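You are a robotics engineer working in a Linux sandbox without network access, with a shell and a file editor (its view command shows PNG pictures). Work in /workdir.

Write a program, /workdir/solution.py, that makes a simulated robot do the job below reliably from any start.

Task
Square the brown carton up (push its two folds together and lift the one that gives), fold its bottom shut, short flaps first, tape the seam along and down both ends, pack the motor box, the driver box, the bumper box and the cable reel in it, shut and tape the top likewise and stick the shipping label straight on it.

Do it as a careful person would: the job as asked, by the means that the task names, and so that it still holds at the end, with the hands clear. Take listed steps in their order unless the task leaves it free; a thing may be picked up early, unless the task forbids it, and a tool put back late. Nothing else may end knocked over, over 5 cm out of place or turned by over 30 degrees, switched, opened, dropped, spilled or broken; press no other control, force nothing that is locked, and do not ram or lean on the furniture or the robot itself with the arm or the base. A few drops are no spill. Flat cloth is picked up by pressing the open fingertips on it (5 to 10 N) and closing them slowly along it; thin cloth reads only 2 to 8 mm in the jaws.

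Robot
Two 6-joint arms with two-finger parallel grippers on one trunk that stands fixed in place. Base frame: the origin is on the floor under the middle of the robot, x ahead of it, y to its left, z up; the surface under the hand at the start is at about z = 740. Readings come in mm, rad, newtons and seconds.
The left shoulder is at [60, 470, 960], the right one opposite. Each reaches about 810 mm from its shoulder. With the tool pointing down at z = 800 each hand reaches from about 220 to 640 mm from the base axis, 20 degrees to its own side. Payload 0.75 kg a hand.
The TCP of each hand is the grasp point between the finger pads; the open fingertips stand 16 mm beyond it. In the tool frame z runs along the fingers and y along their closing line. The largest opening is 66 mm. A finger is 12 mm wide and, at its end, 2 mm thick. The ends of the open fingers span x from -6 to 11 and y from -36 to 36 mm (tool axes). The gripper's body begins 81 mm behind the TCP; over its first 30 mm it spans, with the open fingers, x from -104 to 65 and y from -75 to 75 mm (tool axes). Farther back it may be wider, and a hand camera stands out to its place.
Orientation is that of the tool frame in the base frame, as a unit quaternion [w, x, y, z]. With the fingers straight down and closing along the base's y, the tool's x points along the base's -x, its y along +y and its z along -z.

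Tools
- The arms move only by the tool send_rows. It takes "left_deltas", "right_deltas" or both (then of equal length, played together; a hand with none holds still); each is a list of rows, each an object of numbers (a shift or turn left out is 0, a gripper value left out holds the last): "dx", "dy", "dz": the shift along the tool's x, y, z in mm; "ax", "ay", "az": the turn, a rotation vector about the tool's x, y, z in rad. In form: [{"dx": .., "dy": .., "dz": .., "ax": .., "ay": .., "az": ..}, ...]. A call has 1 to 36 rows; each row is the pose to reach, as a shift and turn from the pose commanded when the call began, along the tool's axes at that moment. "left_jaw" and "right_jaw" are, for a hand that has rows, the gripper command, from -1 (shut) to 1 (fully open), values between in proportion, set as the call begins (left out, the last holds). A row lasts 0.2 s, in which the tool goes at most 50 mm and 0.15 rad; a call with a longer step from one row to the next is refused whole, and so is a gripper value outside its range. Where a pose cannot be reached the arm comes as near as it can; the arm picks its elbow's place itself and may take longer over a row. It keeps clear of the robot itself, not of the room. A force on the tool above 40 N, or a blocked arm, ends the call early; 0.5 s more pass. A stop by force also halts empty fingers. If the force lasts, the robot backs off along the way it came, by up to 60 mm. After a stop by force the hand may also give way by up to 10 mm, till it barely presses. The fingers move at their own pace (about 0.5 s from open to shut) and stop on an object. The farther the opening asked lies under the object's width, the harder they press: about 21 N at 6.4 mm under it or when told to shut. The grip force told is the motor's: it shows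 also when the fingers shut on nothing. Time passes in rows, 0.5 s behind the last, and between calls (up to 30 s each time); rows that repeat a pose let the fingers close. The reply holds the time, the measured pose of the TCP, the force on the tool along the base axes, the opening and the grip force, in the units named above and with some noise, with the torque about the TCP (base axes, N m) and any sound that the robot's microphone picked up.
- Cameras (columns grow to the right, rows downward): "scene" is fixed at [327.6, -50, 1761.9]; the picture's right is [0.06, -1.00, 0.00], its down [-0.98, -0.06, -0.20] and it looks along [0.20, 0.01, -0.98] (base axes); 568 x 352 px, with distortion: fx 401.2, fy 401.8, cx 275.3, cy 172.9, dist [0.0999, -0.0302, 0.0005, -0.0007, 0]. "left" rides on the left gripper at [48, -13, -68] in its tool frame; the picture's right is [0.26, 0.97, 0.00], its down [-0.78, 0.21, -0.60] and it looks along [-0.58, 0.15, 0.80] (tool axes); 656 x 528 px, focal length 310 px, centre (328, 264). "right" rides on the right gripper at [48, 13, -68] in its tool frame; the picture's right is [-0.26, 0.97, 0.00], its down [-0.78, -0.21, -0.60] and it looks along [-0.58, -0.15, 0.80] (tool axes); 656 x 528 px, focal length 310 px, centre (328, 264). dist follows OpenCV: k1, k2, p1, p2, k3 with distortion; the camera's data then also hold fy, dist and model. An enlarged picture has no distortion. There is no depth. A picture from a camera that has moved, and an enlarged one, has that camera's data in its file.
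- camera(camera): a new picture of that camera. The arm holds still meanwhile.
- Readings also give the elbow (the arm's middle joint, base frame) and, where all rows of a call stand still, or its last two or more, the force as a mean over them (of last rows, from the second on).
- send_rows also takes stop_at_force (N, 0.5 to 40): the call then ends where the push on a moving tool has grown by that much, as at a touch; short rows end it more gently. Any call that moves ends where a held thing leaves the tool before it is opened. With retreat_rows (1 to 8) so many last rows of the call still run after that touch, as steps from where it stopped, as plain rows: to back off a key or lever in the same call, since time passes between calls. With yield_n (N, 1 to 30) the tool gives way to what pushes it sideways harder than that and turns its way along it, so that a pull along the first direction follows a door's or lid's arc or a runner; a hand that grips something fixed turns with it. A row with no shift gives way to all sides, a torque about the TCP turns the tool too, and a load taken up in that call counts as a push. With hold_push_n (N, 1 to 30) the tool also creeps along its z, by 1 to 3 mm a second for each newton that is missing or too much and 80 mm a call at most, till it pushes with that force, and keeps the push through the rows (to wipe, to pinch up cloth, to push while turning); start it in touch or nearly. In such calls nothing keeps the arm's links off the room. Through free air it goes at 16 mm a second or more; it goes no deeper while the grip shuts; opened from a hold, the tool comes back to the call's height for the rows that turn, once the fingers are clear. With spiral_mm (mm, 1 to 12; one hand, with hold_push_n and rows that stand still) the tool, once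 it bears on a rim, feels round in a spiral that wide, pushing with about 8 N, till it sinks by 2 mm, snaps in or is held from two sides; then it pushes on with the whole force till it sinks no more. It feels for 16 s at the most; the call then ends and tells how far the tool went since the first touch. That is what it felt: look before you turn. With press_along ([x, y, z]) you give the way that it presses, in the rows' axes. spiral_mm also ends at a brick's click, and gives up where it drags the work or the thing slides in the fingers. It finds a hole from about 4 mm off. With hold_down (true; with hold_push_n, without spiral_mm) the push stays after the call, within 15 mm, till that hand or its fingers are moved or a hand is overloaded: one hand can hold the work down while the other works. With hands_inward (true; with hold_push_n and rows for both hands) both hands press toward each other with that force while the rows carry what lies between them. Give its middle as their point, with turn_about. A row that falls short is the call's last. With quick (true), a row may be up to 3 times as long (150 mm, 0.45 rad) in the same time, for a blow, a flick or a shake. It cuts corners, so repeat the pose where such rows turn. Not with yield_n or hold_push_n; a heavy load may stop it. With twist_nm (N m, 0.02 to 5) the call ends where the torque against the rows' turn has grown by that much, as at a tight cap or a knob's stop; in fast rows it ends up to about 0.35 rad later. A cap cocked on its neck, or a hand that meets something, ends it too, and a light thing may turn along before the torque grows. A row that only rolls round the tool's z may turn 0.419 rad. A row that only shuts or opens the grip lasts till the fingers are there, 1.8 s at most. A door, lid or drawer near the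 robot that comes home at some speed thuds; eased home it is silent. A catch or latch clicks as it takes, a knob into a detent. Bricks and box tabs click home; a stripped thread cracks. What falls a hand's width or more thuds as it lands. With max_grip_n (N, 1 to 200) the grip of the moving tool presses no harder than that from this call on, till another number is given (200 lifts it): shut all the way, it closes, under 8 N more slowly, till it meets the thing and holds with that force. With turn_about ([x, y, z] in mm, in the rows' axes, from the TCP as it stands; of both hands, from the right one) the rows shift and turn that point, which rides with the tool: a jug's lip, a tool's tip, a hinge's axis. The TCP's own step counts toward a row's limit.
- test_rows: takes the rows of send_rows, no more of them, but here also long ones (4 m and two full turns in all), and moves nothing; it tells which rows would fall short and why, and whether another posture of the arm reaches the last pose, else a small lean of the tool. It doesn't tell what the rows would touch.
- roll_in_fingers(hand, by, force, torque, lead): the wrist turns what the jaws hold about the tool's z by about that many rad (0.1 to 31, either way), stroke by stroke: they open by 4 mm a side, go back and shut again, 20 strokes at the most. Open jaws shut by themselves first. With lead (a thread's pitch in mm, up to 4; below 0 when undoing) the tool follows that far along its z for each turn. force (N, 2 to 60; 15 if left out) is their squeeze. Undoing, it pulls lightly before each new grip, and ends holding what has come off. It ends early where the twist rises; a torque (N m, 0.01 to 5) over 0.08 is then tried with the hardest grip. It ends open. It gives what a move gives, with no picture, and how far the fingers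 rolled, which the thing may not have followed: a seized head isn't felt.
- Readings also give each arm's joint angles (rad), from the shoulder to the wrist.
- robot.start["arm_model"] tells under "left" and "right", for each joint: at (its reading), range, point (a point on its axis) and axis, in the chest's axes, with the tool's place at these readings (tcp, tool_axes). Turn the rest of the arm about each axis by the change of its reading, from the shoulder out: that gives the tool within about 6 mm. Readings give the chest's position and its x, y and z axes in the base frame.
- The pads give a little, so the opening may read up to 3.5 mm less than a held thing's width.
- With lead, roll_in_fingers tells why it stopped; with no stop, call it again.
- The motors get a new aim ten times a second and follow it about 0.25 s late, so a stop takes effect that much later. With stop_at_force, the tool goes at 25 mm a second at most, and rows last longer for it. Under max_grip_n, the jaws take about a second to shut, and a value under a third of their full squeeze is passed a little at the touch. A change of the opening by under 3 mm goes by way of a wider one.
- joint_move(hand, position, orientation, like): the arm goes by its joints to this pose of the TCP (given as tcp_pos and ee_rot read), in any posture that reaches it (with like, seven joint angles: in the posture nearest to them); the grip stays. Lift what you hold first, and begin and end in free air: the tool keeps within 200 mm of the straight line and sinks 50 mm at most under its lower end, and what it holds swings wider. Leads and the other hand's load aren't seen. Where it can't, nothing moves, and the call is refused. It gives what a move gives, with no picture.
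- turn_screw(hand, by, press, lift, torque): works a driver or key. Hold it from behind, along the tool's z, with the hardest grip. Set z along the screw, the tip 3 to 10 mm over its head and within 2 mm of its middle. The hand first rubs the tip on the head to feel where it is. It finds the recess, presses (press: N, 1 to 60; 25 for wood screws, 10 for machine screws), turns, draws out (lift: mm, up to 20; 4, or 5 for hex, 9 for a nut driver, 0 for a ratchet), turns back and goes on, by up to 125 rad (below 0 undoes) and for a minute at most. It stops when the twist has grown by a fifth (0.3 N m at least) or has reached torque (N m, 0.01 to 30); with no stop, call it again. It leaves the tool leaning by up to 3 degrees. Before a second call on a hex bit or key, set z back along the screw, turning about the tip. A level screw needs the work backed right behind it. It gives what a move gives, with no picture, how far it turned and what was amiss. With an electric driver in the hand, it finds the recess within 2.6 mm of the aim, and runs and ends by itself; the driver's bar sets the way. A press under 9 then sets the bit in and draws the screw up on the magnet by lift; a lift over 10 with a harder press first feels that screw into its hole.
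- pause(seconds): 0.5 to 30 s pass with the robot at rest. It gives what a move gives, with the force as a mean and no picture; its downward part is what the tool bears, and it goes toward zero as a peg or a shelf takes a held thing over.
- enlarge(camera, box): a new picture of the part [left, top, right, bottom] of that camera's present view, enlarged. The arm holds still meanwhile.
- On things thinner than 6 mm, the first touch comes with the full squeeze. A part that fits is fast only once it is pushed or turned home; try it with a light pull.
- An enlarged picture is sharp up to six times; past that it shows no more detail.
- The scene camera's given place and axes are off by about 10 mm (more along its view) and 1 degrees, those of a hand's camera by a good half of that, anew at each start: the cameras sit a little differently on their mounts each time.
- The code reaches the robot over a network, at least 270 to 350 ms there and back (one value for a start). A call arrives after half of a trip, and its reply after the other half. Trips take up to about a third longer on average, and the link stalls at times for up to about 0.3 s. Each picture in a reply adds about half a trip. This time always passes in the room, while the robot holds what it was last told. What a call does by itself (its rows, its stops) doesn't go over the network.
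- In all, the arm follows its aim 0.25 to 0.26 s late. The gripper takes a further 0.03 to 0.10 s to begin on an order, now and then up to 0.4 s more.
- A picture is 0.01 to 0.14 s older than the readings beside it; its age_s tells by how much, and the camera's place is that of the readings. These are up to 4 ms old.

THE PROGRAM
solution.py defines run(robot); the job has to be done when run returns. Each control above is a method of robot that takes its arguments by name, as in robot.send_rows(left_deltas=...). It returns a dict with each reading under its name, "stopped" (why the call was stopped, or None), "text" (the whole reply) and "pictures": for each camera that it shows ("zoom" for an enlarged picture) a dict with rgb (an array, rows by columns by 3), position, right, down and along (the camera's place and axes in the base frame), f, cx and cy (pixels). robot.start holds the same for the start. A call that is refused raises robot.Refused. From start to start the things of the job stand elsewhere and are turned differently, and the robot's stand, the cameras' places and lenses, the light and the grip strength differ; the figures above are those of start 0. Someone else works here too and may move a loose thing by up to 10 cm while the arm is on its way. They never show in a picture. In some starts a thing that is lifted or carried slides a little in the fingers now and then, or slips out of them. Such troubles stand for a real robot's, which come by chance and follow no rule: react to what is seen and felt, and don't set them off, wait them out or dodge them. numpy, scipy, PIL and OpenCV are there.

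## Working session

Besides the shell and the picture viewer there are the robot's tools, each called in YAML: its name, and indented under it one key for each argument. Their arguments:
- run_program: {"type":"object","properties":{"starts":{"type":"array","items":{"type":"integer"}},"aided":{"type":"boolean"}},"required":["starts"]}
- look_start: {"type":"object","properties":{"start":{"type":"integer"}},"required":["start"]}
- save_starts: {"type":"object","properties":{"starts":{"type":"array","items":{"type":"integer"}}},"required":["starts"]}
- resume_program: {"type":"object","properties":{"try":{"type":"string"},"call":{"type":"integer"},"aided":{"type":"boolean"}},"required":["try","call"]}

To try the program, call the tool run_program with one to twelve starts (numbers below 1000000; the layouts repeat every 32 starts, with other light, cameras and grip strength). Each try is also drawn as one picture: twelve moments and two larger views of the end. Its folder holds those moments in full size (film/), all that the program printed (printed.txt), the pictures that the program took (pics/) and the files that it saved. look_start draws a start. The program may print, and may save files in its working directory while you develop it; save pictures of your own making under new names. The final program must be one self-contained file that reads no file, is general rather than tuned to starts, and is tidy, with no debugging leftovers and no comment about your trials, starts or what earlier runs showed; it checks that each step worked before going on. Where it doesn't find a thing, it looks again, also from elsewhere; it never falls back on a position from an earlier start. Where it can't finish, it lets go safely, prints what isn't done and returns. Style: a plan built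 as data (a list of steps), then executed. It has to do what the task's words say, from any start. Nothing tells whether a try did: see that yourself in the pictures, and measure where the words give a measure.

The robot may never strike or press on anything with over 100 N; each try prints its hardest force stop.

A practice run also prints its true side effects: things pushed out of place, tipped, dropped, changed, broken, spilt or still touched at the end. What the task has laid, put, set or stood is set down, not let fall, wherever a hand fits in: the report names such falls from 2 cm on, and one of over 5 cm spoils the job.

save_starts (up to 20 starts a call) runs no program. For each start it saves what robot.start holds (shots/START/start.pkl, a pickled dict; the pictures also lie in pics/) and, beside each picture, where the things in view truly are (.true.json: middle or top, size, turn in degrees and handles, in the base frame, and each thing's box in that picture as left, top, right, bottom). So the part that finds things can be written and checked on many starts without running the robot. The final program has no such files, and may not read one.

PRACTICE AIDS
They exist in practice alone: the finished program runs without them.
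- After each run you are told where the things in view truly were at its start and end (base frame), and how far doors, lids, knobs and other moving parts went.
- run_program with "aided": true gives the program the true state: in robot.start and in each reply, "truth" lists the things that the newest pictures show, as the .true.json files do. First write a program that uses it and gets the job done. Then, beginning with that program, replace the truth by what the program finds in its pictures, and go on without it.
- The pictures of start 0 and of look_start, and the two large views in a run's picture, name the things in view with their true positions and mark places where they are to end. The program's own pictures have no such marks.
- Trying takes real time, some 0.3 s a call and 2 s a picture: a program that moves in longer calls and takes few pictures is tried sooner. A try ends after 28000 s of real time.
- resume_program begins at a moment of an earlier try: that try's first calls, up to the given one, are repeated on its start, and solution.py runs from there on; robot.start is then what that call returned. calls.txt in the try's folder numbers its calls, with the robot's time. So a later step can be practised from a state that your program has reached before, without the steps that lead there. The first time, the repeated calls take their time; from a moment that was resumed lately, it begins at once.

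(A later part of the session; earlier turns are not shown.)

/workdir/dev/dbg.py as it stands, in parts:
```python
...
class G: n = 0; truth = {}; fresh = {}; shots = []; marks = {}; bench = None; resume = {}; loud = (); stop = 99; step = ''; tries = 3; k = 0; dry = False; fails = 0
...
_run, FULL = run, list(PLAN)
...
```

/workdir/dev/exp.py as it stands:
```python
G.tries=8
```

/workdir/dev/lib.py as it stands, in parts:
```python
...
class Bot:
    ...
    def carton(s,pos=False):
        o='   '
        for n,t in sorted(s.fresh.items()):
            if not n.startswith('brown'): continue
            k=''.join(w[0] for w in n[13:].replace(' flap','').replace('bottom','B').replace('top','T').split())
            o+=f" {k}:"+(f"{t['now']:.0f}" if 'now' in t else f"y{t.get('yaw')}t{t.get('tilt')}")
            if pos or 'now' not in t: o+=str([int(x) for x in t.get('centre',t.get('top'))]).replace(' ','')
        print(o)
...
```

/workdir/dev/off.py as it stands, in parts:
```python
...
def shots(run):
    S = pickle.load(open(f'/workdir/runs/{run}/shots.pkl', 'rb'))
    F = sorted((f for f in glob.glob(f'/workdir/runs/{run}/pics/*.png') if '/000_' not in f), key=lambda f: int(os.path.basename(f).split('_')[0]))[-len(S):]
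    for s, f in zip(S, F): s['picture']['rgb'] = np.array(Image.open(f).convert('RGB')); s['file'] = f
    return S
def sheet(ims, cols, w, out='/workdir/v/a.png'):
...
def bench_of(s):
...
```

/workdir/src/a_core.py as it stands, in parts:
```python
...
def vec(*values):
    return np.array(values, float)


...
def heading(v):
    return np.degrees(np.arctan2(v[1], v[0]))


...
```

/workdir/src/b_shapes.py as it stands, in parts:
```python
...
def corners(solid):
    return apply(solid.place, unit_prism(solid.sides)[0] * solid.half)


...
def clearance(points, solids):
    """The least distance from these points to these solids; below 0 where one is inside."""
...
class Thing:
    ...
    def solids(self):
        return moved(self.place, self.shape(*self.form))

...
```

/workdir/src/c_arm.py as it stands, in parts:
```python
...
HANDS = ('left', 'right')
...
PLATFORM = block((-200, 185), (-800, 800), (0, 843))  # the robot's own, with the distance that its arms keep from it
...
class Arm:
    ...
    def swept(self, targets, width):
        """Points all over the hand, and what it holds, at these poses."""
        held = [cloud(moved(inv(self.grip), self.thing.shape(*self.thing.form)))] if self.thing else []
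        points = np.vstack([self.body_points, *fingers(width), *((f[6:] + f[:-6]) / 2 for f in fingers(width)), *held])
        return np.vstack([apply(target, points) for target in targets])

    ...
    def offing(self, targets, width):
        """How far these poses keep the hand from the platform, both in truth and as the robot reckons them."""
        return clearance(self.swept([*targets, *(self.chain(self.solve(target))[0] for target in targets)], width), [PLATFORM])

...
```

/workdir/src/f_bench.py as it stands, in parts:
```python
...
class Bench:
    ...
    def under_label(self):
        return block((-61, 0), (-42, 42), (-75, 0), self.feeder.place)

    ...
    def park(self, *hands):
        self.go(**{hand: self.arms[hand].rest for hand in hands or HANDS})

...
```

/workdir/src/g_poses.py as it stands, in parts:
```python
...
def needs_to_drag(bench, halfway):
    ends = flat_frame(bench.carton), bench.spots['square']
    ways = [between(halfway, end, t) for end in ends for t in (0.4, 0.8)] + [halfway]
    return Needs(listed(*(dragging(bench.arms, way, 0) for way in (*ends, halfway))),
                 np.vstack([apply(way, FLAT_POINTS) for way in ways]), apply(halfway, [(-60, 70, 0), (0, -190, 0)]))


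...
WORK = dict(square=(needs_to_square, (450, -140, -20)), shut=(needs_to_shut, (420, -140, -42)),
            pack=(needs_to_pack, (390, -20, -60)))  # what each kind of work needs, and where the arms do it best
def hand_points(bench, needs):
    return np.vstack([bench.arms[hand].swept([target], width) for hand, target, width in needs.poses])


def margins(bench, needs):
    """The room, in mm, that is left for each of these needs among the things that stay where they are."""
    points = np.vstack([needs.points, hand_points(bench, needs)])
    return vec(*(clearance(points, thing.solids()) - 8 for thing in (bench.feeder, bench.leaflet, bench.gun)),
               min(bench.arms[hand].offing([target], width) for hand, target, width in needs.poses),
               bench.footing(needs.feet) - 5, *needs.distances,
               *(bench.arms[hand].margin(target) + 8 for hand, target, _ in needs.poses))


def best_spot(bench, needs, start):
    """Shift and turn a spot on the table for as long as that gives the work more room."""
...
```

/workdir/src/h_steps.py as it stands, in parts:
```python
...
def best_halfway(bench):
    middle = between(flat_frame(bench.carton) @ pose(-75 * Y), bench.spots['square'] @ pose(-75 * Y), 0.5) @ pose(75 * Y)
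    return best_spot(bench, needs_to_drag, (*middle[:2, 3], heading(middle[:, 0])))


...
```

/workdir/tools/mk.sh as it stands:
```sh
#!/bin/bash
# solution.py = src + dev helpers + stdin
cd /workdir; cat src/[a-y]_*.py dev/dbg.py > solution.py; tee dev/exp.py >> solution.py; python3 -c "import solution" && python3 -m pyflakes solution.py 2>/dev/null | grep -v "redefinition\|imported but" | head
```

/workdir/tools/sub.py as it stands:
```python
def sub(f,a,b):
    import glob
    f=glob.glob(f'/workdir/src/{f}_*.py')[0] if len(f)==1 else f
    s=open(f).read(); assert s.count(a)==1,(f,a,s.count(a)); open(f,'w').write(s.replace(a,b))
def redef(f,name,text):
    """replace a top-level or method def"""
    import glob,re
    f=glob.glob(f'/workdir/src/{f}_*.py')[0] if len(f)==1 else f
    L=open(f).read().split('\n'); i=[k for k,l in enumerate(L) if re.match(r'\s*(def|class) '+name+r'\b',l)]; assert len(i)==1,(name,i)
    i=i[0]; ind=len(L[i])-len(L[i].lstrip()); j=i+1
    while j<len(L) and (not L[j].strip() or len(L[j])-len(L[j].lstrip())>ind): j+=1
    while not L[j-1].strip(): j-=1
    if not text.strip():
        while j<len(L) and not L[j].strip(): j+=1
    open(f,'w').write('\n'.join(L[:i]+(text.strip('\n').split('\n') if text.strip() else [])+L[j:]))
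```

```bash
cd /workdir && cat > tools/spots.py <<'E'
# spots.py RUN_start... : spots and margins with the calibrated errors
exec(open('/workdir/dev/off.py').read())
for r in sys.argv[1:]:
    S=pickle.load(open(f'runs/{r}/shots.pkl','rb')); M=pickle.load(open(f'runs/{r}/marks.pkl','rb'))
    s=dict(S[0],state=M[1]); s['picture']['rgb']=np.zeros((352,568,3),np.uint8); b,v=bench_of(s); b.table=(vec(b.table[0][0],b.table[1][1]-1200),b.table[1]); t=time.time(); o=r
    for w in WORK:
        old=b.spots[w]; sp=b.spots[w]=best_spot(b,*WORK[w]); m=margins(b,WORK[w][0](b,sp))
        o+=f' | {w} d{np.int32(sp[:2,3]-old[:2,3])}{heading(sp[:,0])-heading(old[:,0]):.0f} {np.int32(m[:5])} {m[5:].min():.0f}'
    sp=best_halfway(b); m=margins(b,needs_to_drag(b,sp)); o+=f' | drag {np.int32(m[:5])} {m[5:].min():.0f}'
    print(o,f'{time.time()-t:.0f}s',flush=True)
E
python tools/spots.py 081_start130 081_start168 074_start20 081_start101 080_start102 081_start114 080_start128
tools/mk.sh <<'E'
G.resume={85:'074'}; G.tries=3; G.stop=10
def exp(b):
    g=b.gun
    b.homes[g.name]=g.place; b.passes[-1]=2; g.astray=True; b.carton.form[1:5]=90
    for h in HANDS: b.arms[h].adrift=True
    b.park()
FULL[8]=('exp',exp)
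E
```

```text
081_start130 | square d[30 24]4 [-7 43 47  8 93] 13 | shut d[  0 -12]2 [ 35  53 112  -3 101] 11 | pack d[ 54 -36]22 [ -5 119 174   3  80] 8 | drag [  3  58  29  17 142] 12 4s
081_start168 | square d[  36 -192]6 [ 19 102  -4  20  16] 23 | shut d[ 24 -66]-4 [ 40 109  33  14  64] 15 | pack d[6 0]0 [ 25 162  81  18  34] 23 | drag [ 15 101  -4 112  92] 28 4s
074_start20 | square d[18 -6]-2 [ 15   2  13   2 124] 40 | shut d[6 0]0 [ 92  21  75   8 115] 16 | pack d[12  6]2 [ 58  46 126  20  94] 28 | drag [38 21 16 59 90] 33 5s
081_start101 | square d[0 0]0 [13 12 22  9 88] 28 | shut d[0 0]0 [ 28  11 145   7 143] 13 | pack d[0 0]0 [ 20  86 169  10 104] 19 | drag [ 41  29  18  -6 156] 30 4s
080_start102 | square d[-6 -6]-6 [ 12  16  64  10 106] 18 | shut d[6 0]0 [ 11  12 252   9 154] 14 | pack d[24 24]4 [ -5 100 248  11 111] 19 | drag [ 30  28  75  44 169] 18 4s
081_start114 | square d[0 0]0 [14  0 17  0 89] 34 | shut d[0 0]0 [66  7 91 -2 76] 15 | pack d[0 0]0 [ 34  30 153  23  75] 29 | drag [84 17 34 18 82] 38 5s
080_start128 | square d[ 18 -12]-4 [31 71 33 31 29] 27 | shut d[6 6]0 [ 87  77 115  13  16] 13 | pack d[0 0]0 [ 50  97 209  40  12] 20 | drag [ 95  47  21 159 130] 10 5s
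```

resume_program:
  try: "074_start85"
  call: 263
  aided: true

```text
start 85: the program ran to its end; ended at 750 s after 41 calls; force stops 0; side effects: none; picture: runs/082_start85/film.png
truly, at the start (base frame, mm): brown carton middle [406.0, -153.0, 742.0], turned -61.0 degrees; motor box middle [339.0, 78.0, 759.0], turned -15.0 degrees; brown carton inside top [369.0, -174.0, 818.0], turned -61.0 degrees; driver box middle [386.0, 276.0, 751.0], turned 25.0 degrees; bumper box middle [614.0, -43.0, 756.0], turned 69.0 degrees; cable reel middle [448.0, 54.0, 757.0], turned 92.0 degrees; shipping label middle [646.0, 94.0, 815.0], turned -90.0 degrees; brown carton left bottom flap middle [317.0, -163.0, 748.0], turned to 0.0 degrees (shut 90.0, open 0.0); brown carton left wall middle [389.0, -123.0, 748.0], turned to 2.0 degrees (shut 90.0, open 0.0); brown carton front bottom flap middle [331.0, -196.0, 742.0], turned to 0.0 degrees (shut 90.0, open 0.0); brown carton left top flap middle [461.0, -82.0, 748.0], turned to 0.0 degrees (shut 90.0, open 0.0); brown carton front top flap middle [481.0, -111.0, 742.0], turned to 0.0 degrees (shut 90.0, open 0.0); brown carton back bottom flap middle [405.0, -326.0, 751.0], turned to 0.0 degrees (shut 90.0, open 0.0); brown carton back wall middle [480.0, -284.0, 751.0], turned to 178.0 degrees (shut 90.0, open 0.0); brown carton back top flap middle [555.0, -241.0, 751.0], turned to 0.0 degrees (shut 90.0, open 0.0); label feeder middle [672.0, 94.0, 777.0], turned -90.0 degrees
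truly, at the end (base frame, mm): brown carton middle [511.0, -52.0, 864.0], turned 141.0 degrees; motor box middle [478.0, 344.0, 759.0], turned -17.0 degrees; brown carton inside top [463.0, -112.0, 906.0], turned 141.0 degrees; driver box middle [386.0, 276.0, 751.0], turned 25.0 degrees; bumper box middle [557.0, 301.0, 756.0], turned -19.0 degrees; cable reel middle [479.0, 222.0, 757.0], turned 64.0 degrees; shipping label middle [646.0, 94.0, 815.0], turned -90.0 degrees; red tape gun middle [530.0, -524.0, 769.0], turned 32.0 degrees
truly, parts that move: brown carton left bottom flap turns from 90 (shut) to 0 (open) degrees: 0 at the start, 0 to 90 on the way, 90 at the end; brown carton left wall turns from 90 (shut) to 0 (open) degrees: 2 at the start, 2 to 87.5 on the way, 87.5 at the end; brown carton front bottom flap turns from 90 (shut) to 0 (open) degrees: 0 at the start, 0 to 0 on the way, 0 at the end; brown carton left top flap turns from 90 (shut) to 0 (open) degrees: 0 at the start, 0 to 0 on the way, -0 at the end; brown carton front top flap turns from 90 (shut) to 0 (open) degrees: 0 at the start, 0 to 0 on the way, 0 at the end; brown carton back bottom flap turns from 90 (shut) to 0 (open) degrees: 0 at the start, 0 to 90.2 on the way, 90.2 at the end; brown carton back wall turns from 90 (shut) to 0 (open) degrees: 178 at the start, 92.5 to 178 on the way, 92.5 at the end; brown carton back top flap turns from 90 (shut) to 0 (open) degrees: 0 at the start, -0.1 to 0 on the way, -0.1 at the end
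```

```bash
cd /workdir && grep "^==\|SEEN\|HOLD\|FAIL\|STOPP\|HEARD\|roll_over" runs/082_start85/log.txt | cut -c1-140
```

```text
== 8 exp call 170 t=402
== 9 leave the tape gun in its place call 173 t=657
   SEEN scene 0.59 tape gun [583,-596,799] ERR [-1.4,0.8,-0.6] yaw -1 tilt 90
   SEEN scene 0.55 tape gun [583,-596,799] ERR [-1.3,0.8,-0.6] yaw -1 tilt 90
   SEEN right 0.66 tape gun [585,-593,799] ERR [0.8,3.2,-0.6] yaw -1 tilt 90
  [182 t=677] roll_over:1334 |r [506,-629,841] e[0.9,0.1,0.4] F[-7,3,1] w66
  [183 t=679] roll_over:1335 |r [499,-639,779] e[12.8,-1.5,15.7] F[1,1,16] w66
  [184 t=681] roll_over:1336 |r [499,-639,777] e[12.7,-1.1,14.5] F[2,0,16] w42
  [185 t=685] roll_over:1338 |r [484,-634,783] e[-0.8,1.3,-3.0] F[2,0,-1] w35
  [186 t=687] roll_over:1339 |r [484,-633,785] e[-1.0,1.9,-1.9] F[1,-1,0] w66
  [187 t=692] roll_over:1340 |r [500,-617,847] e[0.5,-0.4,1.5] F[-1,0,-2] w66
  [188 t=695] roll_over:1341 |r [250,-579,1080] e[-0.4,1.5,0.1] F[4,-1,3] w66
   SEEN scene 0.88 tape gun [566,-578,769] ERR [-0.3,0.0,0.0] yaw 0 tilt 0
   SEEN scene 0.87 tape gun [566,-578,769] ERR [-0.5,0.0,0.0] yaw 0 tilt 0
   SEEN right 0.87 tape gun [567,-576,769] ERR [0.8,2.8,0.0] yaw -0 tilt 0
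   SEEN scene 0.98 tape gun [566,-578,769] ERR [-0.5,-0.1,0.0] yaw 0 tilt 0
   SEEN right 0.81 tape gun [567,-576,769] ERR [0.8,2.4,0.0] yaw -0 tilt 0
   HOLD [-2.9,-0.9,-0.2] 0.7deg tape gun [593,-556,853] ERR [-0.1,3.0,-1.3] yaw 1 tilt 27
   SEEN scene 0.92 tape gun [555,-496,769] ERR [-0.6,0.3,0.0] yaw 0 tilt 0
```

```bash
cd /workdir && python - <<'E'
exec(open('/workdir/dev/off.py').read())
ims=[]
for r,w in (('081_start130','square'),('081_start130','pack'),('080_start102','pack')):
    S=pickle.load(open(f'runs/{r}/shots.pkl','rb')); M=pickle.load(open(f'runs/{r}/marks.pkl','rb'))
    s=dict(S[0],state=M[1]); s['picture']['rgb']=np.zeros((352,568,3),np.uint8); b,v=bench_of(s); b.table=(vec(b.table[0][0],b.table[1][1]-1200),b.table[1])
    for sp in (b.spots[w],best_spot(b,*WORK[w])):
        n=WORK[w][0](b,sp); F=b.feeder.solids()
        print(r,w,sp[:2,3],round(heading(sp[:,0])),'points',[round(clearance(n.points,[f])) for f in F+[b.under_label()]],[(h[0],round(clearance(b.arms[h].swept([t],wd),F+[b.under_label()])),round(clearance(b.arms[h].swept([t],wd),[PLATFORM])),round(b.arms[h].offing([t],wd))) for h,t,wd in n.poses if min(clearance(b.arms[h].swept([t],wd),F),b.arms[h].offing([t],wd))<20])
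    im=np.full((700,800,3),255,np.uint8); px=lambda P:np.int32(np.column_stack([350-P[:,1],800-P[:,0]]))
    for so in b.solids(b.carton)+[PLATFORM]: cv2.polylines(im,[cv2.convexHull(px(corners(so)))],True,(0,0,0),1)
    for P,c in ((n.points,(150,80,0)),(hand_points(b,n),(0,0,255))):
        for p,z in zip(px(P),P[:,2]): cv2.circle(im,tuple(map(int,p)),2 if z<820 else 1,c if z<820 else (190,190,190),-1)
    ims.append(im)
sheet(ims,3,500)
E
```

```text
081_start130 square [ 450. -236.] -32 points [13, 14, 10] [('l', 123, 30, 5), ('l', 140, 10, -16), ('r', 234, 13, 13)]
081_start130 square [ 480. -212.] -28 points [1, 0, -2] [('l', 116, 32, 8), ('l', 4, 162, 144)]
081_start130 pack [348.  28.] -84 points [48, 77, 43] [('l', 182, 36, 14)]
081_start130 pack [402.  -8.] -62 points [3, 7, -17] [('l', 154, 23, 3)]
080_start102 pack [360. -26.] -70 points [8, 29, 3] [('l', 111, 3, -1)]
080_start102 pack [384.  -2.] -66 points [3, 3, -23] [('l', 95, 16, 12), ('l', 15, 149, 149)]
```

View /workdir/v/a.png

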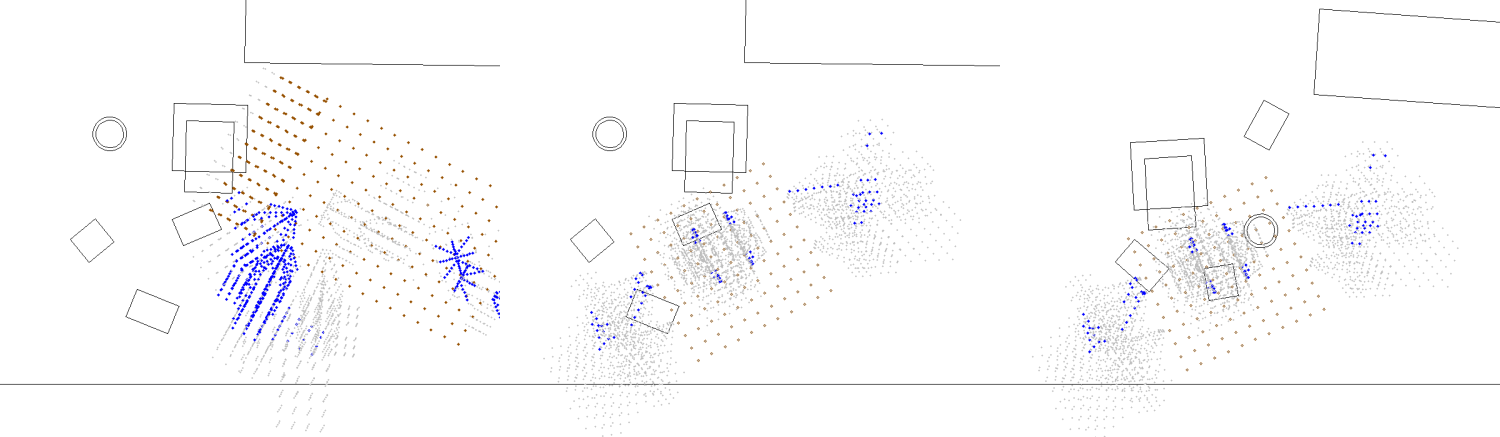

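```bash
cd /workdir && python - <<'E'
exec(open('tools/sub.py').read())
sub('f','(-42, 42), (-75, 0), self.feeder.place','(-42, 42), (-55, 0), self.feeder.place')
sub('g','''    return vec(*(clearance(points, thing.solids()) - 8 for thing in (bench.feeder, bench.leaflet, bench.gun)),
''','''    obstacles = [*bench.feeder.solids(), bench.under_label()], bench.leaflet.solids(), bench.gun.solids()
    return vec(*(clearance(points, solids) - 8 for solids in obstacles),
''')
E
L=$(python - <<'E'
import glob,os,pickle
seen={}
for R in sorted(glob.glob('/workdir/runs/0[678]*_start*')):
    r=R.split('/')[-1]
    if r[:3] in('068','074','080','081') and os.path.exists(R+'/marks.pkl') and 1 in pickle.load(open(R+'/marks.pkl','rb')): seen[int(r.split('start')[1])%32]=r
print(' '.join(seen[k] for k in sorted(seen)))
E
); echo $L > dev/calibrated.txt; echo $L | tr ' ' '\n' | xargs -n 15 -P 2 python tools/spots.py | sed 's/  */ /g;s/_start/:/;s/square/sq/;s/\[ /[/g' | cut -c1-170
```

```text
081:80 | sq d[6 -12]-2 [27 25 32 26 46] 29 | shut d[0 0]0 [88 66 119 11 53] 17 | pack d[0 0]0 [69 87 192 25 33] 32 | drag [29 30 30 131 146] 35 4s
080:128 | sq d[18 -12]-4 [31 71 33 31 29] 27 | shut d[6 6]0 [87 77 115 13 16] 13 | pack d[0 0]0 [48 97 209 40 12] 20 | drag [95 47 21 159 130] 10 5s
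080:113 | sq d[-12 54]-16 [62 10 21 8 31] 11 | shut d[6 0]0 [165 20 32 5 115] 13 | pack d[12 12]2 [88 38 99 19 94] 29 | drag [79 28 16 85 143] 46 5s
081:97 | sq d[6 -6]0 [25 57 18 22 84] 20 | shut d[6 6]0 [77 70 65 10 120] 19 | pack d[6 6]0 [44 112 109 24 95] 29 | drag [66 74 24 83 127] 31 4s
081:114 | sq d[0 0]0 [14 0 17 0 89] 34 | shut d[0 0]0 [62 7 91 -2 76] 15 | pack d[-6 -6]0 [36 35 148 17 69] 29 | drag [78 17 34 18 82] 38 4s
081:130 | sq d[12 0]0 [-3 54 39 -3 60] 1 | shut d[0 -12]2 [33 53 112 -3 101] 11 | pack d[6 -6]0 [30 235 229 19 59] 19 | drag [12 61 33 17 136] 1 5s
068:51 | sq d[0 0]0 [9 88 6 27 11] 16 | shut d[0 -6]2 [87 121 34 11 53] 19 | pack d[0 0]0 [48 150 85 25 33] 29 | drag [21 119 17 85 49] 48 5s
081:99 | sq d[36 36]22 [6 29 8 17 130] 36 | shut d[0 0]0 [52 40 75 11 109] 21 | pack d[-6 0]0 [27 100 107 16 74] 28 | drag [35 38 16 80 163] 36 5s
081:100 | sq d[6 0]-2 [25 109 37 29 30] 24 | shut d[0 0]0 [82 120 92 14 14] 16 | pack d[0 0]0 [31 129 183 46 17] 24 | drag [53 118 28 162 123] 24 4s
074:20 | sq d[18 -6]-2 [15 2 13 2 124] 40 | shut d[6 0]0 [92 21 75 8 115] 16 | pack d[12 6]2 [57 46 126 20 94] 28 | drag [38 21 16 59 90] 33 5s
081:101 | sq d[0 0]0 [10 12 22 9 88] 28 | shut d[0 0]0 [27 11 145 7 143] 13 | pack d[0 0]0 [14 86 169 10 104] 19 | drag [35 29 18 -6 156] 30 4s
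081:117 | sq d[0 6]0 [23 72 42 24 45] 29 | shut d[0 0]0 [82 101 91 11 58] 18 | pack d[0 0]0 [71 139 152 24 34] 30 | drag [64 95 26 33 86] 29 4s
080:102 | sq d[-6 -6]-6 [12 16 64 10 106] 18 | shut d[0 -6]0 [13 17 244 3 148] 14 | pack d[-6 -6]-2 [0 145 215 3 88] 6 | drag [30 28 75 44 169] 18 4s
074:150 | sq d[0 0]0 [50 51 23 21 57] 20 | shut d[0 0]2 [125 80 49 11 78] 19 | pack d[0 0]0 [111 109 106 21 58] 30 | drag [80 71 25 70 120] 38 5s
074:23 | sq d[-6 0]0 [37 44 35 20 62] 33 | shut d[-6 -6]0 [91 62 105 7 53] 22 | pack d[0 0]0 [73 99 164 24 34] 31 | drag [98 52 30 104 134] 36 4s
068:39 | sq d[0 0]0 [34 34 32 21 132] 33 | shut d[0 0]0 [83 10 114 7 108] 24 | pack d[0 0]0 [60 61 152 24 89] 29 | drag [84 17 39 4 84] 33 5s
080:24 | sq d[0 0]-2 [13 73 37 16 31] 23 | shut d[0 0]0 [38 82 124 9 59] 6 | pack d[0 0]0 [21 138 184 18 30] 23 | drag [53 87 29 108 119] 23 5s
081:168 | sq d[36 -156]8 [1 105 2 17 23] 21 | shut d[24 -66]-4 [36 109 33 14 64] 15 | pack d[6 0]0 [20 162 81 18 34] 23 | drag [10 103 17 91 61] 34 5s
080:25 | sq d[0 -6]0 [23 43 24 23 61] 24 | shut d[0 0]0 [48 56 98 11 103] 15 | pack d[0 0]0 [34 115 129 23 75] 25 | drag [21 62 25 77 126] 30 5s
068:41 | sq d[12 -36]-8 [27 86 25 33 25] 25 | shut d[6 6]0 [39 82 112 10 70] 18 | pack d[0 0]0 [23 152 147 15 35] 25 | drag [31 86 17 118 138] 22 5s
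080:26 | sq d[0 0]0 [31 73 24 22 31] 27 | shut d[0 0]0 [80 79 63 9 58] 21 | pack d[0 0]0 [58 134 110 29 36] 30 | drag [57 87 24 123 107] 33 4s
081:107 | sq d[0 0]0 [6 27 12 18 133] 42 | shut d[0 0]0 [57 43 83 13 109] 19 | pack d[0 0]0 [41 85 126 24 84] 28 | drag [24 18 23 61 133] 42 4s
068:44 | sq d[0 0]0 [24 48 31 24 40] 30 | shut d[0 0]0 [81 89 112 11 53] 20 | pack d[0 0]0 [56 117 172 30 35] 31 | drag [28 63 28 84 115] 30 4s
080:27 | sq d[-6 -6]0 [22 20 19 10 27] 19 | shut d[0 0]0 [70 34 55 13 109] 23 | pack d[0 0]0 [35 84 94 23 80] 31 | drag [35 21 24 64 89] 35 4s
080:77 | sq d[6 6]0 [79 122 41 27 39] 31 | shut d[0 0]0 [158 154 85 11 15] 18 | pack d[0 0]0 [115 156 164 48 18] 25 | drag [111 139 38 114 91] 31 4s
074:124 | sq d[-6 0]2 [22 76 26 19 39] 26 | shut d[0 0]2 [57 79 103 10 58] 15 | pack d[0 0]0 [33 128 153 24 34] 30 | drag [55 89 24 119 117] 26 4s
081:125 | sq d[-6 -24]0 [86 46 23 21 31] 22 | shut d[0 0]0 [133 43 71 11 58] 21 | pack d[0 0]0 [93 83 121 25 38] 30 | drag [85 53 21 122 118] 40 4s
068:46 | sq d[0 0]2 [15 71 32 18 36] 21 | shut d[6 0]2 [36 71 131 12 69] 6 | pack d[0 0]0 [19 136 182 17 35] 24 | drag [53 85 30 110 117] 21 4s
068:47 | sq d[-6 6]0 [11 45 18 19 140] 26 | shut d[6 -6]2 [46 57 103 13 124] 16 | pack d[0 -6]-2 [10 149 111 11 76] 19 | drag [37 53 23 89 183] 26 4s
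080:30 | sq d[12 6]8 [21 32 28 17 128] 25 | shut d[6 6]0 [26 60 133 7 110] 15 | pack d[-42 36]-20 [30 220 240 24 48] 19 | drag [39 41 27 104 150] 26 5s
081:31 | sq d[0 0]0 [9 34 33 16 33] 13 | shut d[0 0]0 [26 34 142 11 108] 13 | pack d[0 0]0 [11 129 162 9 60] 22 | drag [26 50 30 83 127] 13 5s
```

```bash
cd /workdir && tools/mk.sh <<'E'
G.tries=8
E
python tools/smoke.py 081_start168 | head -8 | cut -c1-150; cp -r src dev/bak/src083
```

```text
== 0 find everything call 0 t=7
stopped at 1 call 32
                                                                                                                                                      
tape gun [541,-391,769] ERR [-4.4,-1.7,0.0] yaw -0 tilt 0
```

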